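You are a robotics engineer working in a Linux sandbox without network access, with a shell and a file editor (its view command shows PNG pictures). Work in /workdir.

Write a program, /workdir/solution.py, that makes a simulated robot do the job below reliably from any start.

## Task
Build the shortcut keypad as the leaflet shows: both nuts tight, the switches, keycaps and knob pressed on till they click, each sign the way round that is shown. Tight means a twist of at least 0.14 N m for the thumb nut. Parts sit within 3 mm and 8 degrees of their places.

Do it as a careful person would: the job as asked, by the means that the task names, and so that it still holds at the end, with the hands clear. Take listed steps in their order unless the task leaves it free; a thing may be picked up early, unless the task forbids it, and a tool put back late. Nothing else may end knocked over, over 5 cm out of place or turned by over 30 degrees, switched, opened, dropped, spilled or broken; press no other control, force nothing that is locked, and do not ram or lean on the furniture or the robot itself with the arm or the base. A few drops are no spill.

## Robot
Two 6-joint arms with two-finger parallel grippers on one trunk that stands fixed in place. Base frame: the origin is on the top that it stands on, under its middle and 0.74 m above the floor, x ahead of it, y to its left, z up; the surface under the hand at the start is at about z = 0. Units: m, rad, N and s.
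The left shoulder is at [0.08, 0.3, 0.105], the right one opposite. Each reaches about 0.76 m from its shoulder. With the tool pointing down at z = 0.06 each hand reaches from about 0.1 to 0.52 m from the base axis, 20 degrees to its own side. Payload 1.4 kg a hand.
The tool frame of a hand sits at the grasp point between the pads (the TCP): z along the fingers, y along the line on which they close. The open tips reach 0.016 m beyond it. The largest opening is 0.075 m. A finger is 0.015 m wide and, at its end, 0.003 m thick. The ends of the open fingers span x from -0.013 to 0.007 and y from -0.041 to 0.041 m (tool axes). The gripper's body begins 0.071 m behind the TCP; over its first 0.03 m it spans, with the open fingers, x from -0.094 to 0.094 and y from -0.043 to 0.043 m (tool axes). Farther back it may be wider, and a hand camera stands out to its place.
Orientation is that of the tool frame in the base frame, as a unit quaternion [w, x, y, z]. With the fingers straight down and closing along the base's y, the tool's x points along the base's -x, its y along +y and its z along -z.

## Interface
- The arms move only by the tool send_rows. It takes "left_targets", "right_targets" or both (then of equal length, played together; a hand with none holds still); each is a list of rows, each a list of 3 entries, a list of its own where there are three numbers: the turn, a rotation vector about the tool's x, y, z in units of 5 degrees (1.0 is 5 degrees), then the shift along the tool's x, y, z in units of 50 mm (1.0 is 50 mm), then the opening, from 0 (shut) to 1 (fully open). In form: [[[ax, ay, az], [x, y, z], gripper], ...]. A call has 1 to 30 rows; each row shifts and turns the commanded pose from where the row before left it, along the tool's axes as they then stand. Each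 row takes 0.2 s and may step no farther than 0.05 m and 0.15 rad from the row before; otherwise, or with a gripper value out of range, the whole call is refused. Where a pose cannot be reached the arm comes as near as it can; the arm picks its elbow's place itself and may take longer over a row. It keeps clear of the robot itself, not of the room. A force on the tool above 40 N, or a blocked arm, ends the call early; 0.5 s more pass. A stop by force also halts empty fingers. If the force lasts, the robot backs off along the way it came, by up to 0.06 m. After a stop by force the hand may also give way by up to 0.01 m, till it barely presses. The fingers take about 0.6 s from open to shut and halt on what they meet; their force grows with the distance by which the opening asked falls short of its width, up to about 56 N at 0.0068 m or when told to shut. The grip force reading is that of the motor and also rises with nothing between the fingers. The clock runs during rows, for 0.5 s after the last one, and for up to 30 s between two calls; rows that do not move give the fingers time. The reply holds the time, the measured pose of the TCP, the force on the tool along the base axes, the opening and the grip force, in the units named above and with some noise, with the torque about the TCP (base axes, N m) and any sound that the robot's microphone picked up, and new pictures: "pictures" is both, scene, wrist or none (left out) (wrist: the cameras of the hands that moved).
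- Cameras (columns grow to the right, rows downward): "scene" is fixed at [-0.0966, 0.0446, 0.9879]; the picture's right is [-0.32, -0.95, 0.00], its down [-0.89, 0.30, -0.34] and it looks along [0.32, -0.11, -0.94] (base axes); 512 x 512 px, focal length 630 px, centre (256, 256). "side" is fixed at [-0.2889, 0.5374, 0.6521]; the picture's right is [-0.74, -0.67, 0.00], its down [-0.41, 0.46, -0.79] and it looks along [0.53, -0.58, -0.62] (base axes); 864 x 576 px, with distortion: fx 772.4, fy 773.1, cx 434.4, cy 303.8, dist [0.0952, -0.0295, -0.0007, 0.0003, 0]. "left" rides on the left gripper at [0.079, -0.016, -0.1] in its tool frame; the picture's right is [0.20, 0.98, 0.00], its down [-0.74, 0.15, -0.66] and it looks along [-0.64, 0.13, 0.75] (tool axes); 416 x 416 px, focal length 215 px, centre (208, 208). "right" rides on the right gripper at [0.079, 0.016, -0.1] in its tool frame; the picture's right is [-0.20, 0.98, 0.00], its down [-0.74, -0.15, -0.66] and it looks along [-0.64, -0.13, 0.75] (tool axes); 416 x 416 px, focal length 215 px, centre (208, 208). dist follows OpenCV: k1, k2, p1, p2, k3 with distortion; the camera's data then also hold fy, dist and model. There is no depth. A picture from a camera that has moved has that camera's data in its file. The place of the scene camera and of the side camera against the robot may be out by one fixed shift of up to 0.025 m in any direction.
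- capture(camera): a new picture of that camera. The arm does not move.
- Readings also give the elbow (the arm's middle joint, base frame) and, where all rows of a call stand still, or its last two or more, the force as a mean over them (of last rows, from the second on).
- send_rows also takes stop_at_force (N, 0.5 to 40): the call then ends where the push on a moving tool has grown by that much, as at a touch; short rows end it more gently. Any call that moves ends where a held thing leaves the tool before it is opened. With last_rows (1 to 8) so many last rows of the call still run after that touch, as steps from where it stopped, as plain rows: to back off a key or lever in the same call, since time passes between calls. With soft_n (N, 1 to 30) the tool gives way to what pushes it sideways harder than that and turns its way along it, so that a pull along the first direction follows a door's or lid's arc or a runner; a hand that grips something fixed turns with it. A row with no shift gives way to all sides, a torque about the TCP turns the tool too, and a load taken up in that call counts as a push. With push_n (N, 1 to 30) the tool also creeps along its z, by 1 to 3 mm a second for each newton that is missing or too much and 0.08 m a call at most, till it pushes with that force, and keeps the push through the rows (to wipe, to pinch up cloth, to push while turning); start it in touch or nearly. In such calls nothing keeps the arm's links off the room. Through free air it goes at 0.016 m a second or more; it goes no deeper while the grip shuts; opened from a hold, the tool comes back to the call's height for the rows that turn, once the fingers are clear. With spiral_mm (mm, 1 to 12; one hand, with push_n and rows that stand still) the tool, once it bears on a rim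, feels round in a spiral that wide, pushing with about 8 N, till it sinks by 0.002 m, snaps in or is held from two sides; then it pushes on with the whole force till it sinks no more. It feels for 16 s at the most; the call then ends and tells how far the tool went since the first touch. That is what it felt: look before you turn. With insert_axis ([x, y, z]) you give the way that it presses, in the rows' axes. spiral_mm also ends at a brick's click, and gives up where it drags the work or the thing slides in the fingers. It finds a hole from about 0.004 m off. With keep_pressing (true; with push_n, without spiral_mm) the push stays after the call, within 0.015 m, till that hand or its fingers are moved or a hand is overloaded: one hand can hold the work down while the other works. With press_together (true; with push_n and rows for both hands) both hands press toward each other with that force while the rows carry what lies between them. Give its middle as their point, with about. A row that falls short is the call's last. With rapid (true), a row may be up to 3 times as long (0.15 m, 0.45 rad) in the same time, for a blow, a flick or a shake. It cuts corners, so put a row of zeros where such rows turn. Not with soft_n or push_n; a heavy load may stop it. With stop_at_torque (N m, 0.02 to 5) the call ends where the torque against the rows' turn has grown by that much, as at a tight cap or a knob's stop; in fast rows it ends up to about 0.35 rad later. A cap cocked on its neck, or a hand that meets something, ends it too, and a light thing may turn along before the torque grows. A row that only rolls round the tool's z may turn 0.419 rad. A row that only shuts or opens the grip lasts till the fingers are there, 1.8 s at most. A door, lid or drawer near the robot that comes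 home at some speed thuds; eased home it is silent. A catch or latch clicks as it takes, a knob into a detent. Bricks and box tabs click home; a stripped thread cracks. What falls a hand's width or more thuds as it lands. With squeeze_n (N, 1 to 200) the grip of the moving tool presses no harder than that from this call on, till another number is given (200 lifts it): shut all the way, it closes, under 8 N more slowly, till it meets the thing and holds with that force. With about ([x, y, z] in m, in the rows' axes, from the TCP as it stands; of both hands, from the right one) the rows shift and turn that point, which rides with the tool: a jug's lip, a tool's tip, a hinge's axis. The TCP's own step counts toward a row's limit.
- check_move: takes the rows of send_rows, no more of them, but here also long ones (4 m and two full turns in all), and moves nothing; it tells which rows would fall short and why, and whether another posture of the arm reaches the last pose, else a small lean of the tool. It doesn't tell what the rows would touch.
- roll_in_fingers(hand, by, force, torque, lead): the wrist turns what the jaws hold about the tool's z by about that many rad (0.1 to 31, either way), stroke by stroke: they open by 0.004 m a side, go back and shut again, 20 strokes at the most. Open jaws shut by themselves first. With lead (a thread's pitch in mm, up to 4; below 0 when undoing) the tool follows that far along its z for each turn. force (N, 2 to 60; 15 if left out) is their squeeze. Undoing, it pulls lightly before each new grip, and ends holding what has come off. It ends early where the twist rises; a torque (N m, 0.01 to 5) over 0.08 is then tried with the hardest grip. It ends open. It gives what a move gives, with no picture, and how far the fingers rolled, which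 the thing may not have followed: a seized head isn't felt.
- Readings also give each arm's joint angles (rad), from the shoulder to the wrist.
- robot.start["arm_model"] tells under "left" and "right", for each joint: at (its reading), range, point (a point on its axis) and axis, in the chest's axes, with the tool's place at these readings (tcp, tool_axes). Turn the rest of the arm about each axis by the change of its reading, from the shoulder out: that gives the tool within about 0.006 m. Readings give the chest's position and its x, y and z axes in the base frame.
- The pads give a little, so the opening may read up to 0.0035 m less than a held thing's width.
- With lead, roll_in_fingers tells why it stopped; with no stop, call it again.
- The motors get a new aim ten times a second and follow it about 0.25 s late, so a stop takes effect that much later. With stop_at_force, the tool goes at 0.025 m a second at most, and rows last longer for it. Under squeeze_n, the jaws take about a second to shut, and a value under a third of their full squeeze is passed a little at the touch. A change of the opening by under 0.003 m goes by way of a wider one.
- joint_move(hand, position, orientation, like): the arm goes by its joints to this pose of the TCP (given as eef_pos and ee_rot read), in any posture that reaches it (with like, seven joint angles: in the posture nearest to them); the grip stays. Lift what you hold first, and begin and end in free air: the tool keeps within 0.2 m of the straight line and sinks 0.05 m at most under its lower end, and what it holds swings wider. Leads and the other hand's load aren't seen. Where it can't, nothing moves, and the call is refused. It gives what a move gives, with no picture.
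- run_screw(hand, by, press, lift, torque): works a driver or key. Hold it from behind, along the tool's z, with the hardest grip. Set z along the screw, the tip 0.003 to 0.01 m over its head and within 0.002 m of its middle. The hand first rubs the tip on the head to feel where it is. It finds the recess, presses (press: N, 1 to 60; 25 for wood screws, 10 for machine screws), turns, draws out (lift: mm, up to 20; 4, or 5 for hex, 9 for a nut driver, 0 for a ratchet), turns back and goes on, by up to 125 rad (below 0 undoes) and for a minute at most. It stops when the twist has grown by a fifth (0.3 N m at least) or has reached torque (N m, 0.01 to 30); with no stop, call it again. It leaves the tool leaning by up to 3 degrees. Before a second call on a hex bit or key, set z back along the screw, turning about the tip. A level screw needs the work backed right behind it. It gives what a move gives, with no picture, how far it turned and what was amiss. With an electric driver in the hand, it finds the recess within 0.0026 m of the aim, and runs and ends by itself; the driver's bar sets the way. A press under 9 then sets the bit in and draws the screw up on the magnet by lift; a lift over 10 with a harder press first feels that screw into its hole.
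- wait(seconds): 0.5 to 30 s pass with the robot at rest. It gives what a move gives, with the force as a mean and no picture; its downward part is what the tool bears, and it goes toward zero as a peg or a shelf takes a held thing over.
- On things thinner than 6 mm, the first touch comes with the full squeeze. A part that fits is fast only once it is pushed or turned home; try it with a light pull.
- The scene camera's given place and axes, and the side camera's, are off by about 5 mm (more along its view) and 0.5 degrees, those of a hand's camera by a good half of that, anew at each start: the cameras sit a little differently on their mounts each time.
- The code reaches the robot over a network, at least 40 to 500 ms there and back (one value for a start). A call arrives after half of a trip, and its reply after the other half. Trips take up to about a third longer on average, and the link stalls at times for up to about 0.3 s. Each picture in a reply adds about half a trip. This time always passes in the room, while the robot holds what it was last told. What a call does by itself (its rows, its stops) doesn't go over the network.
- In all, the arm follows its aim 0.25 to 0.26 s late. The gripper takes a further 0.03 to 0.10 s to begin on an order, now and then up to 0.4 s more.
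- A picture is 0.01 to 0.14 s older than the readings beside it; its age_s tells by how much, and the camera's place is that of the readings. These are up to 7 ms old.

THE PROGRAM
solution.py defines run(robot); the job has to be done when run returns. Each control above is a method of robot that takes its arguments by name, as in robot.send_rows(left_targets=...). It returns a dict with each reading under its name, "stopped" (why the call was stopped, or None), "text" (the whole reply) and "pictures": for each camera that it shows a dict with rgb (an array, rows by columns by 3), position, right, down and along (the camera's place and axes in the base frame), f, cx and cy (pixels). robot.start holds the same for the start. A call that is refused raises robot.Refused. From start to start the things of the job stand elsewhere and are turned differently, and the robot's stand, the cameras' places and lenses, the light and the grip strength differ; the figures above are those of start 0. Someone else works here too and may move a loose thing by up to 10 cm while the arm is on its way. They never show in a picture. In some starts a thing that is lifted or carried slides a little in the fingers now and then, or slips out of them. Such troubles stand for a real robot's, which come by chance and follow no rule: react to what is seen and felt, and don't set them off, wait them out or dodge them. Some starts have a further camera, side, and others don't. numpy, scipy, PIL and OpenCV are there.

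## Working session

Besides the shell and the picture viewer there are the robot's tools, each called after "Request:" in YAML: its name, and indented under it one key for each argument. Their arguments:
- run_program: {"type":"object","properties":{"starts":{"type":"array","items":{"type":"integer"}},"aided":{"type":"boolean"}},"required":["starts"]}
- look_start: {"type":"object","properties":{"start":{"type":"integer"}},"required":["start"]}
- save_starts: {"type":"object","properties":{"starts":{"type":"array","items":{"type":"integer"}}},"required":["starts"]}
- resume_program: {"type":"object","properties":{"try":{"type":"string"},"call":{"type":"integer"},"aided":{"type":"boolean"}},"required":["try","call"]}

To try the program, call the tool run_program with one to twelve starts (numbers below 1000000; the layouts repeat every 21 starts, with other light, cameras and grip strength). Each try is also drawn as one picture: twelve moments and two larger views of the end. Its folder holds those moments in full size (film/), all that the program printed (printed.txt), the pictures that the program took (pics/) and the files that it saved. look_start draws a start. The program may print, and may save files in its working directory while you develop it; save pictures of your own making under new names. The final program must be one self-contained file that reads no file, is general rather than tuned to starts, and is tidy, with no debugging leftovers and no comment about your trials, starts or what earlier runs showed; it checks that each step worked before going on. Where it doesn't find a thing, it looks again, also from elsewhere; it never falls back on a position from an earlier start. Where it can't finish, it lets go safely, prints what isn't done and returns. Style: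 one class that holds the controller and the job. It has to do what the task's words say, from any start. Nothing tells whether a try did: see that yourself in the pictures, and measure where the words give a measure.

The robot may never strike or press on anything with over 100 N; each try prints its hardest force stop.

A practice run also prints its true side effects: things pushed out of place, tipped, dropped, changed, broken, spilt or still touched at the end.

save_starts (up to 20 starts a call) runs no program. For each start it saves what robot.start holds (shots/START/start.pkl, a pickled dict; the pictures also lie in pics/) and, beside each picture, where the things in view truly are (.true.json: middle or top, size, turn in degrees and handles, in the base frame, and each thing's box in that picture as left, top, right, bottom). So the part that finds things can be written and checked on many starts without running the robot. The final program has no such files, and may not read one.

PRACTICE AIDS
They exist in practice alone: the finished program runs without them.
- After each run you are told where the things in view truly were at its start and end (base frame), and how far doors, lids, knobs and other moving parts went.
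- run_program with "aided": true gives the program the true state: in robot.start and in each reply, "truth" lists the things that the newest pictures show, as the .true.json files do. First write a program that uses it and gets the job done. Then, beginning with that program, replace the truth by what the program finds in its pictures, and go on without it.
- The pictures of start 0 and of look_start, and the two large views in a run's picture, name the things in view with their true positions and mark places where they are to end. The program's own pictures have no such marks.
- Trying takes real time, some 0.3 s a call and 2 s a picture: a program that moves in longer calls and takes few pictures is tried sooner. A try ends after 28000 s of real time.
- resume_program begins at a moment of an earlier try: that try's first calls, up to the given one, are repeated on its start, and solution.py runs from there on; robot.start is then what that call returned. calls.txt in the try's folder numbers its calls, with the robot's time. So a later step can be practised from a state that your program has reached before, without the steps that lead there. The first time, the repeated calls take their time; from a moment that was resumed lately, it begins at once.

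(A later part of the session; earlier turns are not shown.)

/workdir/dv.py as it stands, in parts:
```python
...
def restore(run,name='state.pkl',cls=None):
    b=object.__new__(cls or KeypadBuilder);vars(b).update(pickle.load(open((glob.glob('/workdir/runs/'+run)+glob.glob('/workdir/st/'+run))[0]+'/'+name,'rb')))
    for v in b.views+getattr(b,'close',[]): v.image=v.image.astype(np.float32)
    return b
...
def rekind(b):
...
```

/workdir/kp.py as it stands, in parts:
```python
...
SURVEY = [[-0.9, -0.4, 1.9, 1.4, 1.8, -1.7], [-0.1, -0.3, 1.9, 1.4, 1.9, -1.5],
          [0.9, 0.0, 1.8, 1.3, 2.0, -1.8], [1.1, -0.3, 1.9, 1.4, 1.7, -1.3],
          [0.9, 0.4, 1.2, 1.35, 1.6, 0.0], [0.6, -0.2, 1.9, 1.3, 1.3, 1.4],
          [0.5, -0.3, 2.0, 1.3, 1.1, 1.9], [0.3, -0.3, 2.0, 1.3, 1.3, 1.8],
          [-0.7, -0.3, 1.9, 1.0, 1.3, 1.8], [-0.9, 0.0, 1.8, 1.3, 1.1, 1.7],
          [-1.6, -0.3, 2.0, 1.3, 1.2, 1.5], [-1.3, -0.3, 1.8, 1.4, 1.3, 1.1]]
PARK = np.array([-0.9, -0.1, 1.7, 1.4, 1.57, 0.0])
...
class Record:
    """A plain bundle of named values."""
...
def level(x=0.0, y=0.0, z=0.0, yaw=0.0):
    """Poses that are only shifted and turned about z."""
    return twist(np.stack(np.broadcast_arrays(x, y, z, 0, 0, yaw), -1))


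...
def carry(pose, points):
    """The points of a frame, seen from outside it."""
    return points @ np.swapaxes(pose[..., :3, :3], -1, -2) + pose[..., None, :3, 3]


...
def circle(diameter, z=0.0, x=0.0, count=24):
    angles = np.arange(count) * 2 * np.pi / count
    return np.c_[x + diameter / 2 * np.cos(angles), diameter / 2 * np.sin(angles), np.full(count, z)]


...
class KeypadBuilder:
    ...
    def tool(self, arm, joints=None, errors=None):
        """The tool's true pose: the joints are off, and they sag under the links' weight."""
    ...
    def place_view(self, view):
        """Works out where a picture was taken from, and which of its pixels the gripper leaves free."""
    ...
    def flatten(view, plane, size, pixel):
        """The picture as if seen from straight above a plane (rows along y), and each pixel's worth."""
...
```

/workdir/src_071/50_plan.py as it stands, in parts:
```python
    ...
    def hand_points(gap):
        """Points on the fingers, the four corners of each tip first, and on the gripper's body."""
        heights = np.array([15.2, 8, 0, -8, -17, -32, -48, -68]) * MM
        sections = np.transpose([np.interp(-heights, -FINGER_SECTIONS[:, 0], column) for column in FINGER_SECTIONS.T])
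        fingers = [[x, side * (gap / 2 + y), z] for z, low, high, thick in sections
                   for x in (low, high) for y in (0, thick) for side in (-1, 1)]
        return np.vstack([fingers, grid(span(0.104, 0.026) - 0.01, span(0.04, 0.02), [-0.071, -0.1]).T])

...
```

```bash
cd /workdir && cat src/40_find.py | sed -n '/def locate/,/def confirm/p'; cat exp070.py; cat exp069.py; cat sm.py; cat lv.sh
```

```text
    def locate(self, thing):
        """Looks for a part again: round where it was, then all over the table, then from other places.  One
        that has been dropped may also lie on the keypad."""
        rounds = [(self.views, self.table, aside) for aside in (0.12, -0.2)]
        if thing.pose is not None:
            middle = thing.pose[:2, 3]
            offs = [norm(view.camera[:2, 3] + 0.06 * view.camera[:2, 2] - middle) for view in self.views]
            rounds.insert(0, ([self.views[i] for i in np.argsort(offs)[:5]], (middle, 0.14 + thing.kind.half[0]), 0))
        pixel = (3 if thing.kind.long else 1.5) * MM
        vars(thing).update(vars(thing.forms[0]) if thing.upset else {}, vague=thing.upset and not thing.kind.long)
        for earlier, area, aside in rounds:
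            views = [self.travel(view.arm, view.joints - [aside, 0, 0, 0, 0, aside], look=True)
                     for view in self.views if view in earlier]
            fits = self.find(thing, views, self.chart(views, *area, pixel))
            if thing.upset and all(fit.sure < 0.3 for fit in fits):
                fits += self.find_on_keypad(thing, views, pixel)
            if self.adopt(thing, fits):
                self.note('located', thing.name, thing.sure, thing.pose[:3, 3] / MM, [form.kind for form in thing.forms].index(thing.kind))
                return True
        thing.pose, doubted, thing.tried = None, thing.tried, []
        return bool(doubted) and self.locate(thing)

    def confirm(self, thing, view):
import sys,os;sys.path.insert(0,'/workdir')
from dv import *
START=int(os.getcwd().split('start')[-1]) if 'start' in os.getcwd() else 0
class Got(Exception): pass
class Exp(Dev):
    limit=1100;data=[]
    def feel_keypad(s,*a): pass
    def true(s,thing):
        key=thing.name.replace('first ','').replace('second ','').split()[0]
        T=[t for t in s.seen if key in t['name']]
        return min(T,key=lambda t:norm(np.array(t['centre'])-thing.pose[:3,3])) if T and thing.pose is not None else None
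    def make_view(s,arm):
        s.seen=s.reply.get('truth') or [];v=super().make_view(arm);v.truth=s.seen;return v
    def keep(s,what,thing,views):
        s.data.append((what,s.calls(),thing.name,thing.pose,[Record(**{**vars(pack(v)),'arm':Record(name=v.arm.name,lens=v.arm.lens)}) for v in views]));pickle.dump(s.data,open('data.pkl','wb'))
    def tell_form(s,thing,views):
        s.keep('confirm',thing,views)
        return super().tell_form(thing,views)
    def find(s,thing,views,chart):
        if thing.upset and not chart.floor and len(views)<9: s.keep('find',thing,views)
        return super().find(thing,views,chart)
    def mount(s,thing,slot,arm):
        t=s.true(thing);s.note('GOT',thing.name,t and t['tilt'],t and round(wrap(heading(thing.pose)-t['yaw']*DEG)/DEG));s.put_aside(arm);raise Got
    def attempt(s,thing,until):
        upset=False
        for _ in range(14):
            try:
                s.recover(thing) if upset else s.bring(thing);upset=False
                if until(): return
            except Mishap as m: s.note('MISHAP',str(m)[:100]);upset=True
        raise Stuck('too many')
    def build(s):
        s.note('checkpoint','board');rng=np.random.default_rng(START)
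        for n,i in enumerate([5+START%5,3+START%2,15,10+START%5,5+(START+2)%5,4-START%2]):
            thing=s.things[i];s.note('checkpoint',thing.name)
            try:
                if thing.pose is None: s.locate(thing)
                if n<4:
                    old=thing.forms;k=tumbled(thing.kind,0,*thing.kind.edges);k.turns=thing.kind.turns;thing.forms=[Record(kind=k,shape=thing.shape)];thing.kind=k
                    if not k.turns: thing.pose=level(*thing.pose[:3,3])
                    s.rolled=False
                    try: s.attempt(thing,lambda:s.rolled)
                    finally: thing.forms=old;vars(thing).update(vars(old[0]))
                else:
                    for _ in range(4):
                        plan=s.plan(thing)
                        if s.pick(thing,plan): break
                    else: raise Stuck('no pick')
                    arm=plan.arm;spot=s.easiest(arm,thing,s.free_spots(thing),arm.hold)
                    s.travel(arm,s.above(arm,spot@inv(arm.hold)@twist([0,0,0,0,.4,0]),.05)[0]);s.let_fall(arm);s.release(arm)
                s.note('TIPPED',thing.name);thing.upset=True;thing.tried=[];s.locate(thing)
                s.attempt(thing,lambda:False)
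            except Got: pass
            except (Stuck,Mishap) as e:
                s.note('LOST',thing.name,e)
                try: s.stand_clear()
                except (Stuck,Mishap): pass
    def set_down(s,thing,goal,arm):
        super().set_down(thing,goal,arm);s.rolled=True
class Reach(Dev):
    def work(s):
        for a in s.arms: s.glide(a,PARK);s.grip(a,.033)
        out=[]
        for p in (.058,-.214),(.1,-.225),(.02,-.22),(.13,-.25):
            d,t,y=grid(np.arange(0,360,30),[15,30,45,60],np.arange(0,360,30))*DEG
            R=turn(np.c_[-np.sin(d)*t,np.cos(d)*t,0*t]);tools=frame(R,[*p,.003])@level(yaw=y)@inv(TIPS)
            for a in s.arms:
                a.limits[2,0]=.4
                ok=s.solve(a,tools,.02)[1]
                for i in np.flatnonzero(ok):
                    n=s.calls();r=s.in_reach(a,tools[i],{},2*MM);out.append((p,a.name,d[i]/DEG,t[i]/DEG,y[i]/DEG,r,s.robot.log[-1][2]['text'][:200] if s.calls()>n else ''))
            pickle.dump(out,open('reach.pkl','wb'))
def run(robot): session(robot,Exp if START in(220,224,226,227) else Dev)
import sys,os;sys.path.insert(0,'/workdir')
from dv import *
START=int(os.getcwd().split('start')[-1]) if 'start' in os.getcwd() else 0
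class Got(Exception): pass
class Exp(Dev):
    limit=900;data=[]
    def feel_keypad(s,*a): pass
    def true(s,thing):
        key=thing.name.replace('first ','').replace('second ','').split()[0]
        T=[t for t in s.seen if key in t['name']]
        return min(T,key=lambda t:norm(np.array(t['centre'])-thing.pose[:3,3])) if T and thing.pose is not None else None
    def make_view(s,arm):
        s.seen=s.reply.get('truth') or [];v=super().make_view(arm);v.truth=s.seen;return v
    def keep(s,what,thing,views):
        s.data.append((what,s.calls(),thing.name,thing.pose,[Record(**{**vars(pack(v)),'arm':Record(name=v.arm.name,lens=v.arm.lens)}) for v in views]));pickle.dump(s.data,open('data.pkl','wb'))
    def tell_form(s,thing,views):
        s.keep('confirm',thing,views)
        return super().tell_form(thing,views)
    def find(s,thing,views,chart):
        if thing.upset and not chart.floor and len(views)<9: s.keep('find',thing,views)
        return super().find(thing,views,chart)
    def mount(s,thing,slot,arm):
        t=s.true(thing);s.note('GOT',thing.name,t and t['tilt'],t and round(wrap(heading(thing.pose)-t['yaw']*DEG)/DEG));s.put_aside(arm);raise Got
    def attempt(s,thing,until):
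        upset=False
        for _ in range(9):
            try:
                s.recover(thing) if upset else s.bring(thing);upset=False
                if until(): return
            except Mishap as m: s.note('MISHAP',str(m)[:100]);upset=True
        raise Stuck('too many')
    def build(s):
        s.note('checkpoint','board');rng=np.random.default_rng(START)
        for n,i in enumerate([5+START%5,3+START%2,15,10+START%5,5+(START+2)%5,4-START%2]):
            thing=s.things[i];s.note('checkpoint',thing.name)
            try:
                if thing.pose is None: s.locate(thing)
                if n<4:
                    old=thing.forms;k=tumbled(thing.kind,0,*thing.kind.edges);k.turns=thing.kind.turns;thing.forms=[Record(kind=k,shape=thing.shape)];thing.kind=k
                    if not k.turns: thing.pose=level(*thing.pose[:3,3])
                    s.rolled=False
                    try: s.attempt(thing,lambda:s.rolled)
                    finally: thing.forms=old;vars(thing).update(vars(old[0]))
                else:
                    for _ in range(4):
                        plan=s.plan(thing)
                        if s.pick(thing,plan): break
                    else: raise Stuck('no pick')
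                    arm=plan.arm;spot=s.easiest(arm,thing,s.free_spots(thing),arm.hold)
                    s.travel(arm,s.above(arm,spot@inv(arm.hold)@twist([0,0,0,0,.4,0]),.05)[0]);s.let_fall(arm);s.release(arm)
                s.note('TIPPED',thing.name);thing.upset=True;thing.tried=[];s.locate(thing)
                s.attempt(thing,lambda:False)
            except Got: pass
            except (Stuck,Mishap) as e:
                s.note('LOST',thing.name,e)
                try: s.stand_clear()
                except (Stuck,Mishap): pass
    def set_down(s,thing,goal,arm):
        super().set_down(thing,goal,arm);s.rolled=True
class Reach(Dev):
    def work(s):
        for a in s.arms: s.glide(a,PARK);s.grip(a,.033)
        out=[]
        for p in (.058,-.214),(.1,-.225),(.02,-.22),(.13,-.25):
            d,t,y=grid(np.arange(0,360,30),[15,30,45,60],np.arange(0,360,30))*DEG
            R=turn(np.c_[-np.sin(d)*t,np.cos(d)*t,0*t]);tools=frame(R,[*p,.003])@level(yaw=y)@inv(TIPS)
            for a in s.arms:
                a.limits[2,0]=.4
                ok=s.solve(a,tools,.02)[1]
                for i in np.flatnonzero(ok):
                    n=s.calls();r=s.in_reach(a,tools[i],{},2*MM);out.append((p,a.name,d[i]/DEG,t[i]/DEG,y[i]/DEG,r,s.robot.log[-1][2]['text'][:200] if s.calls()>n else ''))
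            pickle.dump(out,open('reach.pkl','wb'))
def run(robot): session(robot,Exp)
# sm.py 'run*' : calls per step, mishaps, sounds
import sys,glob,re
for r in sorted(glob.glob('runs/'+sys.argv[1])):
    try: L=open(r+'/log.txt').read().split('\n')
    except: continue
    out=[];last=None
    rows=[l for l in L if re.match(r'\d+ \d+s ',l)]
    if not rows: continue
    cps=[(i,int(l.split()[0]),' '.join(l.split()[3:])) for i,l in enumerate(rows) if l.split()[2]=='checkpoint']+[(len(rows),int(rows[-1].split()[0]),'end')]
    for (i,c,n),(j,d,_) in zip(cps,cps[1:]):
        seg=rows[i:j];cnt=lambda k:sum(l.split()[2]==k for l in seg)
        n=n.split()[0][:4]+('' if len(n.split())<2 else n.split()[1][0])
        s='%s:%d'%(n,d-c)
        if cnt('aligned')>1: s+='h%d'%cnt('aligned')
        if cnt('plan')>1: s+='p%d'%cnt('plan')
        if cnt('MISHAP'): s+='M%d'%cnt('MISHAP')
        if any('pop' in l for l in seg): s+='POP'
        if d-c: out.append(s)
    print(r[5:],' '.join(out),'|',rows[-1].split()[0],'DONE' if 'DONE' in rows[-1] else ([l for l in L if l and not re.match(r'\d+ \d+s | ',l)] or [''])[-1][:70])
#!/bin/sh
# lv.sh run [grep -v pattern]
for r in runs/$1; do echo "== $r"; grep -v -E "trim|^ |${2:-xxx}" $r/log.txt | sed 's/-0\.0/0/g; s/ 0\.0\b/ 0/g' | cut -c1-130; done
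```

```bash
cd /workdir && for f in exp059.py exp061.py exp062.py exp064.py exp065.py; do echo "=== $f"; cat $f | cut -c1-220 | head -48; done; python sm.py '06[78]*' | cut -c1-150; python sm.py '070*' | cut -c1-150
```

```text
=== exp059.py
import sys,os;sys.path.insert(0,'/workdir')
from dv import *
S=int(os.getcwd().split('start')[-1])
class Exp(Dev):
    limit=1450;provoked=False;hard=False;waited=False
    def mount(s,thing,slot,arm):
        s.light=[3,6][(S+s.things.index(thing))%2]
        if thing.name=='cream keycap' and not s.provoked: s.light=40
        if thing.kind is CAP: s.note('light',s.light)
        Dev.mount(s,thing,slot,arm)
    def rock(s,arm,vec,angles):
        n,aim=len(s.sounds),arm.aim.copy()
        spin=np.linalg.solve(s.jacobian(arm,arm.link,arm.hold),[0,0,0,*(s.base.pose[:3,:3]@vec*DEG)])
        for a in angles:
            s.send(arm,np.linspace(arm.aim,aim+a*spin,4)[1:],free=False)
            T=np.array(s.reply[arm.name+'_ft_torque']);s.note('rock',vec,a,T*100,np.array(s.reply[arm.name+'_wrist_force']),s.sounds[n:])
            if 'pop' in s.sounds[n:] or abs(T[2])>.45: break
        s.send(arm,np.linspace(arm.aim,aim,4)[1:],free=False)
        return 'pop' in s.sounds[n:]
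    def mounted(s,thing,arm):
        if thing.name=='yellow switch' and S%2 and not s.waited:
            s.waited=True;s.note('holding',s.sounds)
            for _ in range(3): s.send(arm,[arm.aim]*29,free=False)
        if thing.name=='cream keycap' and not s.provoked:
            s.provoked=True
            if 'pop' not in s.sounds: s.bear(arm,level(*s.held(arm)[:2,3],CAP.seat,heading(s.held(arm))),8)
            if 'pop' not in s.sounds: s.rock(arm,[0,1,0],[1,-1,2,-2,3,-3])
    def take_off(s,cap):
        if not s.hard and S%2==0:
            s.hard=True;s.press_home(cap,28)
            if not s.unlatched(): s.note('HARD PRESS DID IT');return
        Dev.take_off(s,cap)
    def unlatch(s,arm):
        V=[[0,0,1],[1,0,0],[0,1,0]];k=S%3
        for vec in V[k:]+V[:k]:
            if s.rock(arm,vec,[2,4,6,9,12]): return
def run(robot): session(robot,Exp)
=== exp061.py
import sys,os;sys.path.insert(0,'/workdir')
from dv import *
S=int(os.getcwd().split('start')[-1])
class Exp(Dev):
    limit=1400
    def show(s,tag):
        r=s.robot.capture(camera='scene')
        s.note(tag,[(t['name'][:9],int(round(t['foot_top_z'][0]*1e3)),int(round(t['foot_top_z'][1]*1e3))) for t in r.get('truth') or [] if any(k in t['name'] for k in('keycap','knob','switch','thumb'))])
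    def build(s):
        Dev.build(s);s.show('BUILT')
        if s.calls()>1180: return
        cap=s.things[-2];arm=s.grip_cap(cap);n=s.sprung
        if S%4==1:
            for z in (2,4,6,8,10):
                s.move(arm,cap.pose@level(z=z*MM)@inv(arm.hold),pace=.3,free=False)
                if s.sprung>n: break
        else:
            s.bear(arm,level(*s.held(arm)[:2,3],CAP.seat,heading(s.held(arm))),8);aim=arm.aim.copy()
            spin=np.linalg.solve(s.jacobian(arm,arm.link,arm.hold),[0,0,0,*(s.base.pose[:3,1]*DEG)])
            for a in (1,-1,2,-2,3,-3,4,-4):
                if s.sprung>n: break
                s.send(arm,np.linspace(arm.aim,aim+a*spin,4)[1:],free=False)
            s.send(arm,np.linspace(arm.aim,aim,4)[1:],free=False)
        s.note('PROVOKED',s.sprung-n);s.release(arm,22*MM);s.withdraw(arm);cap.done=False
        Dev.build(s);s.show('REBUILT')
def run(robot): session(robot,Exp)
=== exp062.py
import sys,os;sys.path.insert(0,'/workdir')
from dv import *
S=int(os.getcwd().split('start')[-1])
class Exp(Dev):
    limit=800;feather=0;lean=np.eye(4)
    def ease_grip(s,arm):
        s.grip(arm,0,squeeze_n=LIGHT)
        if s.feather: s.grip(arm,arm.gap-(s.feather-1)*.2*MM)
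        s.note('easedgrip',s.feather,arm.gap/MM,s.reply[arm.name+'_finger_force'],s.sounds)
    def align(s,arm,pose): Dev.align(s,arm,pose@s.lean)
    def show(s,tag):
        r=s.robot.capture(camera='scene')
        s.note(tag,s.unlatched(),[(t['name'][:9],int(round(t['foot_top_z'][0]*1e3)),t['turn'] if 'turn' in t else t.get('yaw')) for t in r.get('truth') or [] if any(k in t['name'] for k in('purple','yellow','keypad base'
    def build(s):
        s.cur='board';T=s.things;cap=T[12];rest=[t for t in T[6:]]
        for t in rest+s.nuts: t.done=True
        clear,s.stand_clear=s.stand_clear,lambda:None
        note,s.note=s.note,lambda *w:None if w[0]=='checkpoint' else note(*w)
        Dev.build(s)
        for t in s.nuts: t.done=False
        Dev.build(s);s.cur=cap.name
        for k in range(S,S+30):
            s.feather=k%3;s.push=[7,11][k//3%2];ax=k//2%4
            s.lean=twist([0,0,0,*(2.5*DEG*np.array([np.cos(ax*np.pi/2),np.sin(ax*np.pi/2),0]))]);s.sprung=0
            s.note('TRIAL',s.feather,s.push,ax)
            for _ in range(8):
                if cap.slot is None:
                    try: s.bring(cap)
                    except Mishap as m: s.note('MISHAP',str(m));s.recover(cap)
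            s.note('MOUNTED',s.feather,ax,s.sounds);s.lean=np.eye(4)
            if not s.unlatched():
                arm=s.grip_cap(cap);n=s.sprung
                s.bear(arm,level(*s.held(arm)[:2,3],CAP.seat,heading(s.held(arm))),8);aim=arm.aim.copy()
                spin=np.linalg.solve(s.jacobian(arm,arm.link,arm.hold),[0,0,0,*(s.base.pose[:3,1]*DEG)])
                for a in (1,-1,2,-2,3,-3,4,-4):
                    if s.sprung>n: break
                    s.send(arm,np.linspace(arm.aim,aim+a*spin,4)[1:],free=False)
                s.send(arm,np.linspace(arm.aim,aim,4)[1:],free=False);s.release(arm,22*MM);s.withdraw(arm)
            s.note('PROVOKED',s.unlatched())
            for _ in range(3):
                if s.unlatched(): s.reseat(cap);s.show('RESEATED')
                if s.unlatched(): s.press_home(cap);s.show('PRESSED')
            if s.unlatched(): return
            arm=s.grip_cap(cap);s.sounds=[];arm.load=cap;s.ease_grip(arm);s.grip(arm,0,squeeze_n=6);cap.slot=None;s.put_aside(arm);s.show('OFF')
            while s.unlatched(): s.sprung=0;s.make_fast()
def run(robot): session(robot,Exp)
=== exp064.py
import sys,os;sys.path.insert(0,'/workdir')
from dv import *
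S=int(os.getcwd().split('start')[-1])
class Exp(Dev):
    limit=850;mode=0
    def show(s,tag):
        r=s.robot.capture(camera='scene')
        s.note(tag,s.mode,s.push,s.unlatched(),[(t['name'][:3],int(round(t['foot_top_z'][0]*1e3)),t.get('yaw')) for t in r.get('truth') or [] if any(k in t['name'] for k in('purple','yellow','keypad base'))])
    def build(s):
        s.cur='board';T=s.things;cap=T[12];rest=[t for t in T[6:]]
        for t in rest+s.nuts: t.done=True
        clear,s.stand_clear=s.stand_clear,lambda:None
        note,s.note=s.note,lambda *w:None if w[0]=='checkpoint' else note(*w)
        Dev.build(s)
        for t in s.nuts+[cap]: t.done=False
        Dev.build(s);s.cur=cap.name
        for k in range(S,S+30):
            s.mode=k%2;s.push=[7,11][k//2%2];s.sprung=0
            if not s.unlatched():
                arm=s.grip_cap(cap);n=s.sprung
                s.bear(arm,level(*s.held(arm)[:2,3],CAP.seat,heading(s.held(arm))),4);aim=arm.aim.copy()
                spin=np.linalg.solve(s.jacobian(arm,arm.link,arm.hold),[0,0,0,*(s.base.pose[:3,1]*DEG)])
                for a in (2,-2,3,-3,4,-4,6,-6):
                    if s.sprung>n: break
                    s.send(arm,np.linspace(arm.aim,aim+a*spin,4)[1:],free=False)
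                s.send(arm,np.linspace(arm.aim,aim,4)[1:],free=False);s.release(arm,22*MM);s.withdraw(arm)
                s.note('PROVOKED',s.unlatched())
            if s.unlatched(): s.reseat(cap);s.show('RESEATED')
def run(robot): session(robot,Exp)
=== exp065.py
import sys,os;sys.path.insert(0,'/workdir')
from dv import *
S=int(os.getcwd().split('start')[-1])
class Exp(Dev):
    limit=950;lean=np.eye(4);keep=1
    def align(s,arm,pose): Dev.align(s,arm,pose@s.lean)
    def show(s,tag,*w):
        r=s.reply
        s.note(tag,*w,s.unlatched(),s.sounds,[(t['name'][:3],int(round(t['foot_top_z'][0]*1e3)),int(t.get('yaw'))) for t in r.get('truth') or [] if any(k in t['name'] for k in('purple','yellow'))])
    def build(s):
        s.cur='board';T=s.things;cap=T[12];rest=[t for t in T[6:]]
        for t in rest+s.nuts: t.done=True
        clear,s.stand_clear=s.stand_clear,lambda:None
        note,s.note=s.note,lambda *w:None if w[0]=='checkpoint' else note(*w)
        Dev.build(s)
        for t in s.nuts+[cap]: t.done=False
        Dev.build(s);s.cur=cap.name;slot=cap.slot
        for k in range(S*4,S*4+60):
            s.mode=k%2;s.push=[4,7][k//2%2];s.sprung=0;ax=k//4%4
            if s.unlatched() or k%4==3:
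                for _ in range(2):
                  if not s.unlatched():
                    arm=s.grip_cap(cap);aim=arm.aim.copy()
                    spin=np.linalg.solve(s.jacobian(arm,arm.link,arm.hold),[0,0,0,*(s.base.pose[:3,1]*DEG)])
                    s.bear(arm,level(*s.held(arm)[:2,3],CAP.seat,heading(s.held(arm))),6);aim=arm.aim.copy()
                    for a in (2,-2,3,-3,4,-4,6,-6):
                        if s.sprung: break
                        s.send(arm,np.linspace(arm.aim,aim+a*spin,4)[1:],free=False)
                    s.send(arm,np.linspace(arm.aim,aim,4)[1:],free=False);s.release(arm,22*MM);s.withdraw(arm)
                s.show('PROVOKED')
                arm=s.take_off(cap);s.withdraw(arm);s.show('TAKEN');s.put_aside(arm);s.sprung=0
                while s.unlatched(): s.make_fast()
                while cap.slot is None: s.lean=np.eye(4);s.bring(cap)
                s.show('REFIT')
                if s.unlatched(): continue
            arm=s.grip_cap(cap);s.sounds=[];arm.load=cap;cap.slot=None;s.withdraw(arm);s.show('OFF')
            s.lean=twist([0,0,0,*(2.5*DEG*np.array([np.cos(ax*np.pi/2),np.sin(ax*np.pi/2),0]))])
            s.mount(cap,slot,arm);s.show('MOUNTED',s.mode,s.push,ax)
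def run(robot): session(robot,Exp)
067_start145 boar:32 plat:97p3M1 firsn:109 secon:103 yells:38 blues:37 reds:32 grees:48h2 brows:55p2 tealk:114p5M1 orank:71p2 purpk:60p2 pinkk:48p2 cr
067_start210 boar:36 plat:33 firsn:257p3 secon:112 yells:141POP blues:42 reds:140p4 grees:34 brows:47h2 tealk:33 orank:30 purpk:61p3 pinkk:61p2 creak:
067_start211 boar:196h14 plat:40 firsn:516p15M15 | 782 
067_start220 boar:30 plat:34 firsn:131p2M1 secon:154p2 yells:117POP blues:30 reds:38 grees:85p2 brows:30 tealk:54p2 orank:54p2 purpk:52p2 pinkk:54p2 c
067_start223 boar:31 plat:30 firsn:118 secon:499p11M5 | 708 
067_start224 boar:51h4 plat:34 firsn:131p2 secon:112 yells:131POP blues:43 reds:33 grees:33 brows:136POP tealk:55p2 orank:32 purpk:50p2 pinkk:39 creak
067_start225 boar:40 plat:31 firsn:102 secon:131p2 yells:34 blues:35 reds:40 grees:74p2 brows:50 tealk:112p4 orank:52p2 purpk:56h2 pinkk:85h2p2 creak:
067_start226 boar:79p2 plat:33 firsn:109 secon:111 yells:133POP blues:38 reds:44 grees:34 brows:38 tealk:51p2 orank:50p2 purpk:54p2 pinkk:37 creak:61p
067_start227 boar:57h4 plat:38 firsn:103 secon:108 yells:41 blues:30 reds:31 grees:31 brows:36 tealk:51p2 orank:35 purpk:29 pinkk:31 creak:32p2 knob:2
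067_start228 boar:48h3 plat:32 firsn:104 secon:163h2p2 yells:131POP blues:38 reds:34 grees:32 brows:123POP tealk:37 orank:35 purpk:34 pinkk:27 creak:7
067_start230 boar:40 plat:36 firsn:109 secon:111 yells:124POP blues:33 reds:80p2 grees:53 brows:68p2 tealk:33 orank:33 purpk:31 pinkk:52p2 creak:22 | 
068_start211 blues:108p10 secon:97p4 knob:79p3 orank:61p2 grees:89 firsn:61p2 | 558 
068_start220 yells:159p7 firsn:62p2 knob:60p2 tealk:169p10 reds:156p10 secon:96p2 | 764 
068_start223 grees:125p6 secon:66p2 knob:118p2 pinkk:77p2 yells:94p4 firsn:62p2 | 607 
068_start224 brows:164p10 firsn:60p2 knob:125p4M1 creak:56p9 blues:86p3 secon:81p4 | 634 
068_start226 blues:105p4 firsn:62p2 knob:58p2 orank:67p2 grees:57p2 secon:56p2 | 467 
068_start227 reds:118p6 secon:132p4M2 knob:103p4 purpk:58p2 brows:89 firsn:62p2 | 625 
068_start228 grees:125p6 firsn:60p2 knob:88p3 pinkk:69p9 yells:92 secon:94p2 | 592 
070_start211 boar:40 plat:31 firsn:175 secon:160 yells:286POP blues:31 reds:68p3 grees:38 brows:35 tealk:49p2 orank:27 purpk:31 pinkk:153p3M1 creak:28
070_start220 yells:101p4 firsn:62p2 knob:63p2 tealk:87p3 reds:265p2 secon:172p7 | 812 
070_start223 boar:50h2 plat:36 firsn:115 secon:155p2M1 yells:123POP blues:74p2 reds:608h10p11M6 grees:33 brows:69p2 tealk:30 orank:29 purpk:38p2 pinkk
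070_start224 brows:101p4 firsn:64p2 knob:64p2 creak:172p9 blues:91p4 secon:168p8 | 722 
070_start226 blues:143p5M2 firsn:63p2 knob:64p2 orank:101p5 grees:268 secon:160p8 | 861 
070_start227 reds:277p10M4 secon:61p2 knob:96p4 purpk:60p2 brows:302p3 | 858 
070_start301 boar:29 plat:32 firsn:390p2 secon:137p2 yells:127POP blues:31 reds:29 grees:38 brows:28 tealk:29 orank:34 purpk:60p3 pinkk:59p2 creak:42h
070_start302 boar:69h2p2 plat:37 firsn:106 secon:139p2 yells:132POP blues:55 reds:39 grees:56p2 brows:64p2 tealk:61p2 orank:33 purpk:49p2 pinkk:28 cre
070_start303 boar:98h7p2 plat:27 firsn:112 secon:106 yells:113POP blues:39 reds:42 grees:531h6p11M6 brows:37 tealk:33 orank:57p2 purpk:33 pinkk:49p2 c
070_start304 boar:31 plat:39 firsn:155p2 secon:107 yells:31 blues:33 reds:83p2M1 grees:69p2 brows:35 tealk:54p2 orank:180p7M1 purpk:58p2 pinkk:53p2 cr
070_start305 boar:57h4 plat:81p3M1 firsn:157p2 secon:110 yells:135POP blues:48 reds:41 grees:126p3M1 brows:35 tealk:63p2 orank:51p2 purpk:91h2p2 pinkk
070_start306  | 150 
```

```bash
cd /workdir && cat > k1.py <<'E'
from dv import *
b=rekind(restore('070_start301'))
a=b.arms[0]
def mk(j):
    v=Record(arm=a,image=np.zeros((416,416,3),np.float32),joints=np.array(j,float),gap=.03);b.place_view(v);return v
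def cov(js):
    tot=0
    for j in js:
        v=mk(j);w=b.flatten(v,level(.06,.3,.009),(200,200),.004)[1]
        P=np.stack(np.meshgrid(*[.004*(np.arange(200)-99.5)]*2),-1)
        # occlusion by the foot: radius .04, height .14
        c=v.camera[:3,3]-[.06,.3,0];hid=np.zeros((200,200),bool)
        for t in np.linspace(0,1,40):
            if t*c[2]<.14: hid|=norm(P*(1-t)+t*c[:2],axis=-1)<.045
        tot=tot+((w>.35)&~hid)
    return tot
B=[[2.1,-0.3,1.9,1.4,1.7,-1.6],[2.6,-0.3,1.9,1.4,1.7,-1.3],[2.8,-0.3,2.0,1.3,1.3,1.4],[-2.3,-0.3,2.0,1.3,1.3,1.5],[-2.4,-0.3,1.9,1.4,1.7,-1.2]]
for j in B+[PARK]+SURVEY:
    t=b.tool(a,np.array(j,float));print(j,t[:3,3]*1e3,round(norm(t[:2,3]-[.06,.3])*1e3))
ims=[cov(SURVEY),cov(B)]
im=np.hstack([cv2.resize((i.T[::-1,::-1].clip(0,4)*63).astype(np.uint8),None,fx=2,fy=2,interpolation=0) for i in ims])
im=cv2.cvtColor(im,cv2.COLOR_GRAY2BGR)
for k in(0,1):
    cv2.line(im,(400*k,200+int(.21/.002)),(400*k+399,200+int(.21/.002)),(0,0,255));cv2.circle(im,(400*k+200+18,200+74),4,(0,255,0),-1);cv2.circle(im,(400*k+350,230),25,(255,0,0),1)
cv2.imwrite('view/a.png',im)
E
python k1.py
```

```text
[2.1, -0.3, 1.9, 1.4, 1.7, -1.6] [  5.1  80.4 174.1] 226
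[2.6, -0.3, 1.9, 1.4, 1.7, -1.3] [-82.  140.7 172.1] 213
[2.8, -0.3, 2.0, 1.3, 1.3, 1.4] [-165.3  310.6  159.1] 226
[-2.3, -0.3, 2.0, 1.3, 1.3, 1.5] [-16.2 514.  161. ] 227
[-2.4, -0.3, 1.9, 1.4, 1.7, -1.2] [-127.5  386.6  171.6] 207
[-0.9 -0.1  1.7  1.4  1.6  0. ] [197.7 470.4 175.4] 219
[-0.9, -0.4, 1.9, 1.4, 1.8, -1.7] [127.8 510.4 202.4] 221
[-0.1, -0.3, 1.9, 1.4, 1.9, -1.5] [257.5 411.4 191.4] 227
[0.9, 0.0, 1.8, 1.3, 2.0, -1.8] [318.4 141.6 161.3] 303
[1.1, -0.3, 1.9, 1.4, 1.7, -1.3] [205.7 145.9 174. ] 212
[0.9, 0.4, 1.2, 1.35, 1.6, 0.0] [287.5  15.9 154.3] 364
[0.6, -0.2, 1.9, 1.3, 1.3, 1.4] [201.9  94.2 167.6] 250
[0.5, -0.3, 2.0, 1.3, 1.1, 1.9] [203.6  89.3 182.6] 255
[0.3, -0.3, 2.0, 1.3, 1.3, 1.8] [248.  148.2 163.2] 242
[-0.7, -0.3, 1.9, 1.0, 1.3, 1.8] [346.8 426.1 218.4] 313
[-0.9, 0.0, 1.8, 1.3, 1.1, 1.7] [322.  443.5 168.8] 299
[-1.6, -0.3, 2.0, 1.3, 1.2, 1.5] [155.  511.1 171.5] 232
[-1.3, -0.3, 1.8, 1.4, 1.3, 1.1] [194.4 475.  210. ] 221
```

View /workdir/view/a.png

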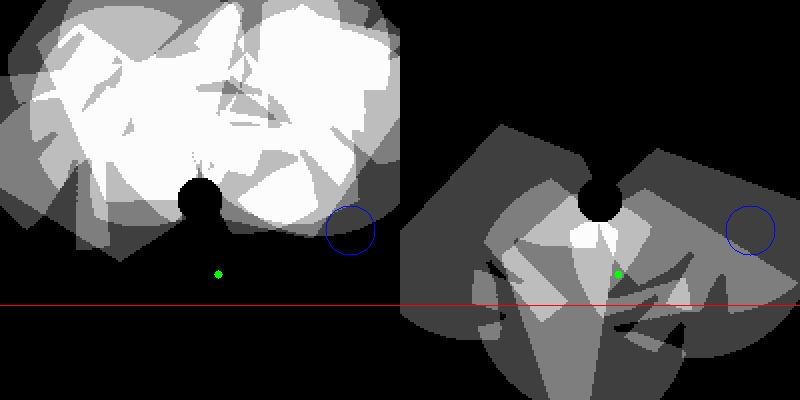

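```bash
cd /workdir && cat >> k1.py <<'E'
print()
for T in [(-.4,1.85,1.48),(-.5,1.95,1.48),(-.45,2.0,1.45),(-.3,2.0,1.3),(-.4,2.1,1.3),(-.5,2.2,1.3),(-.2,1.7,1.5),(-.3,1.8,1.5),(-.3,1.9,1.5),(-.4,2.0,1.5),(-.2,1.9,1.45),(-.2,2.0,1.35),(-.3,2.1,1.35)]:
    out=[]
    for roll in (0,1,1.6):
        t=b.tool(a,np.array([1.76,*T,1.57,roll]));p=carry(t,b.hand_points(.04));out.append(round(norm(p[:,:2]-[.06,.3],axis=1).max()*1e3))
    print(T,t[:3,3]*1e3,round(norm(t[:2,3]-[.06,.3])*1e3),t[:3,2]*57,out)
T=(-.3,2.0,1.45)
B=[[1.5,*T,1.57,-1.6],[2.1,*T,1.57,-1.3],[2.7,*T,1.57,-1.6],[2.9,*T,1.57,1.3],[-1.9,*T,1.57,1.3],[-2.4,*T,1.57,1.3],[-2.5,*T,1.57,-1.0]]
ims=[cov(SURVEY),cov(B)]
im=np.hstack([cv2.resize((i.T[::-1,::-1].clip(0,4)*63).astype(np.uint8),None,fx=2,fy=2,interpolation=0) for i in ims])
im=cv2.cvtColor(im,cv2.COLOR_GRAY2BGR)
for k in(0,1):
    cv2.line(im,(400*k,200+int(.21/.002)),(400*k+399,200+int(.21/.002)),(0,0,255));cv2.circle(im,(400*k+200+18,200+74),4,(0,255,0),-1);cv2.circle(im,(400*k+350,230),25,(255,0,0),1)
cv2.imwrite('view/a.png',im)
E
python k1.py | tail -14; cat src/50_plan.py | sed -n '/def allowed/,/def grasps/p'; sed -n '/def thread/,/def likeliest/p' src/60_handle.py; sed -n '/def mount/,/def press_home/p' src/60_handle.py
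```

```text
(-0.4, 1.85, 1.48) [-22.8 114.3 197.6] 203 [ -2.   -9.4 -56.2] [258, 259, 266]
(-0.5, 1.95, 1.48) [-18.2 137.6 186.2] 180 [ -2.   -9.4 -56.2] [234, 235, 246]
(-0.45, 2.0, 1.45) [-18.6 135.  165.8] 183 [ -1.2  -5.5 -56.7] [242, 243, 253]
(-0.3, 2.0, 1.3) [-26.6  92.5 142.8] 225 [ -1.2  -5.5 -56.7] [285, 286, 290]
(-0.4, 2.1, 1.3) [-21.9 116.9 133.9] 201 [ -1.2  -5.5 -56.7] [261, 262, 268]
(-0.5, 2.2, 1.3) [-17.3 140.2 122.5] 177 [ -1.2  -5.5 -56.7] [237, 238, 248]
(-0.2, 1.7, 1.5) [-30.   76.9 198.7] 241 [ -1.2  -5.5 -56.7] [301, 302, 304]
(-0.3, 1.8, 1.5) [-25.1 102.1 192.3] 215 [ -1.2  -5.5 -56.7] [276, 277, 281]
(-0.3, 1.9, 1.5) [-21.6 119.3 166.6] 198 [ -0.2  -0.  -57. ] [265, 266, 273]
(-0.4, 2.0, 1.5) [-16.9 143.6 157.6] 174 [ -0.2  -0.  -57. ] [241, 242, 251]
(-0.2, 1.9, 1.45) [-24.8 102.2 148.3] 215 [  0.4   2.8 -56.9] [287, 288, 292]
(-0.2, 2.0, 1.35) [-24.9 101.1 123.1] 216 [  0.4   2.8 -56.9] [289, 290, 293]
(-0.3, 2.1, 1.35) [-20.  126.2 116.7] 191 [  0.4   2.8 -56.9] [263, 264, 270]
    def allowed(self, arm, path):
        """Whether the robot would reach all these joint aims in a row."""
        return 'every row is in reach' in self.command(self.robot.check_move, arm, path)['text']

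    @staticmethod
    def hub(joints):
        """Joints of an upright hand at an easy distance from its shoulder, turned like these."""
        return np.r_[np.clip(joints[0], -1.0, 1.0), PARK[1:5], joints[5]]

    def make_way(self, arm):
        """Parks the other arm."""
        if self.busy not in (None, arm):
            self.travel(self.busy, PARK)

    def way(self, arm, start, end):
        """Joints to pass between two raised poses, at an easy distance from the shoulder if things are in the way."""
        points = self.hand_points(max(arm.gap, arm.opening * FULL_GAP))
        if arm.load:
            kind = arm.load.kind
            points = np.vstack([points, carry(arm.hold, grid(*map(span, kind.half, kind.half)).T + kind.middle)])
        first, last = self.hub(start), self.hub(end)
        ways = [[start, *middle, end] for middle in ([], [first], [last], [first, last])]
        sweeps = [np.vstack([np.linspace(a, b, 9) for a, b in zip(way, way[1:])]) for way in ways]
        costs = [self.crowding(carry(self.tool(arm, sweep), points), arm.load, 0.015).max() + len(way)
                 for way, sweep in zip(ways, sweeps)]
        return next((ways[i] for i in np.argsort(costs) if self.allowed(arm, sweeps[i])), ways[-1])

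    def travel(self, arm, joints, **options):
        """Goes up, across and down again; where the robot stops short, it goes on from there."""
        self.make_way(arm)
        self.busy = arm
        start, end = (self.above(arm, pose, max(CRUISE - pose[2, 3], 0))[0]
                      for pose in self.tool(arm, np.array([arm.link, joints])))
        for _ in range(3):
            way = self.way(arm, start, end)
            stops = [stop for stop, before in zip(way, [arm.link] + way)
                     if min(abs(stop - before).max(), abs(stop - joints).max()) > 0.02]
            view = self.send(arm, self.route(arm, stops + [joints]), **options)
            if abs(arm.link - joints).max() < 0.1:
                self.busy = None if joints is PARK else arm
                break
            start = arm.link + 0.15 * (self.hub(arm.link) - arm.link)
        return view

    def grasps(self, kind):
    def thread(self, arm, yaw):
        """Lowers a long part that has found one stud, and swings it from side to side till the other end has
        found its own; gives whether both ends have gone down over their studs."""
        kind, lead = arm.load.kind, level(arm.load.kind.lead)

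        def lower(height, force):
            pose = level(*(self.held(arm) @ lead)[:2, 3], height, yaw) @ inv(lead)
            self.watch_load(self.bear(arm, pose, force, look=True))
            ends = carry(self.held(arm), np.outer(STUDS, [MM, 0, 0]))
            self.note('ends', ends.ravel() / MM)
            return ends[:, 2].max() < height + 5 * MM, np.ptp(ends[:, 1]) < 12 * MM

        for swing in (0.03, 0.045, 0.06, 0):
            down, straight = lower(kind.entry - 10 * MM, 1)
            if down:
                return straight and all(lower(kind.seat, kind.force))
            if swing:
                spin = np.linalg.solve(self.jacobian(arm, arm.link, arm.hold @ lead), [0, 0, 0, 0, 0, swing])
                self.send(arm, arm.aim + np.outer(np.sin(np.linspace(0, 4 * np.pi, 29)), spin), free=False)
        return False

    @staticmethod
    def likeliest(misses, sight, bias):
    def mount(self, thing, slot, arm):
        """Brings the held part over its place and offers it, a little aside each time, till it goes in."""
        kind, lookout = thing.kind, at_height(slot, LOOKOUT) @ inv(arm.hold)
        if kind.long:
            self.watch_load(self.travel(arm, self.above(arm, self.base.pose @ lookout)[0], look=True), trusted=True)
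        else:
            self.visit_keypad(arm, lookout)
        if kind is CAP:
            self.ease_grip(arm)
        self.sounds, misses = [], []
        for way in np.tile(DIAGONALS, (4 if kind.long else 2, 1)):
            spot = self.likeliest(misses, heading(lookout), kind is BOARD)
            aim = level(*spot) @ slot
            if self.slide_in(arm, aim, way) if kind is SWITCH else self.slip_on(arm, aim):
                break
            misses += [(spot, 0.35), (((self.held(arm) - slot) @ level(kind.lead))[:2, 3], 0.85)]
            self.send(arm, [arm.motor], free=False)
            clear = level(*self.held(arm)[:2, 3], kind.entry + 8 * MM, heading(slot))
            self.watch_load(self.move(arm, self.base.pose @ clear @ inv(arm.hold), look=True, pace=0.3))
        else:
            raise Mishap('the %s does not go in' % thing.name)
        if kind is not CAP:
            self.send(arm, [arm.motor], free=False)
        self.note('eased', untwist(inv(slot) @ self.held(arm)) / np.repeat([MM, DEG], 3), 'tool', lookout[:2, :2].T @ ((self.held(arm) - slot) @ level(kind.lead))[:2, 3] / MM, self.sounds)
        self.release(arm, (22 if kind in (SWITCH, CAP, KNOB) else 10) * MM)
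        thing.slot, thing.pose = slot, self.base.pose @ slot
        self.withdraw(arm)
        self.note('left', self.sounds)

    def press_home(self, thing):
```

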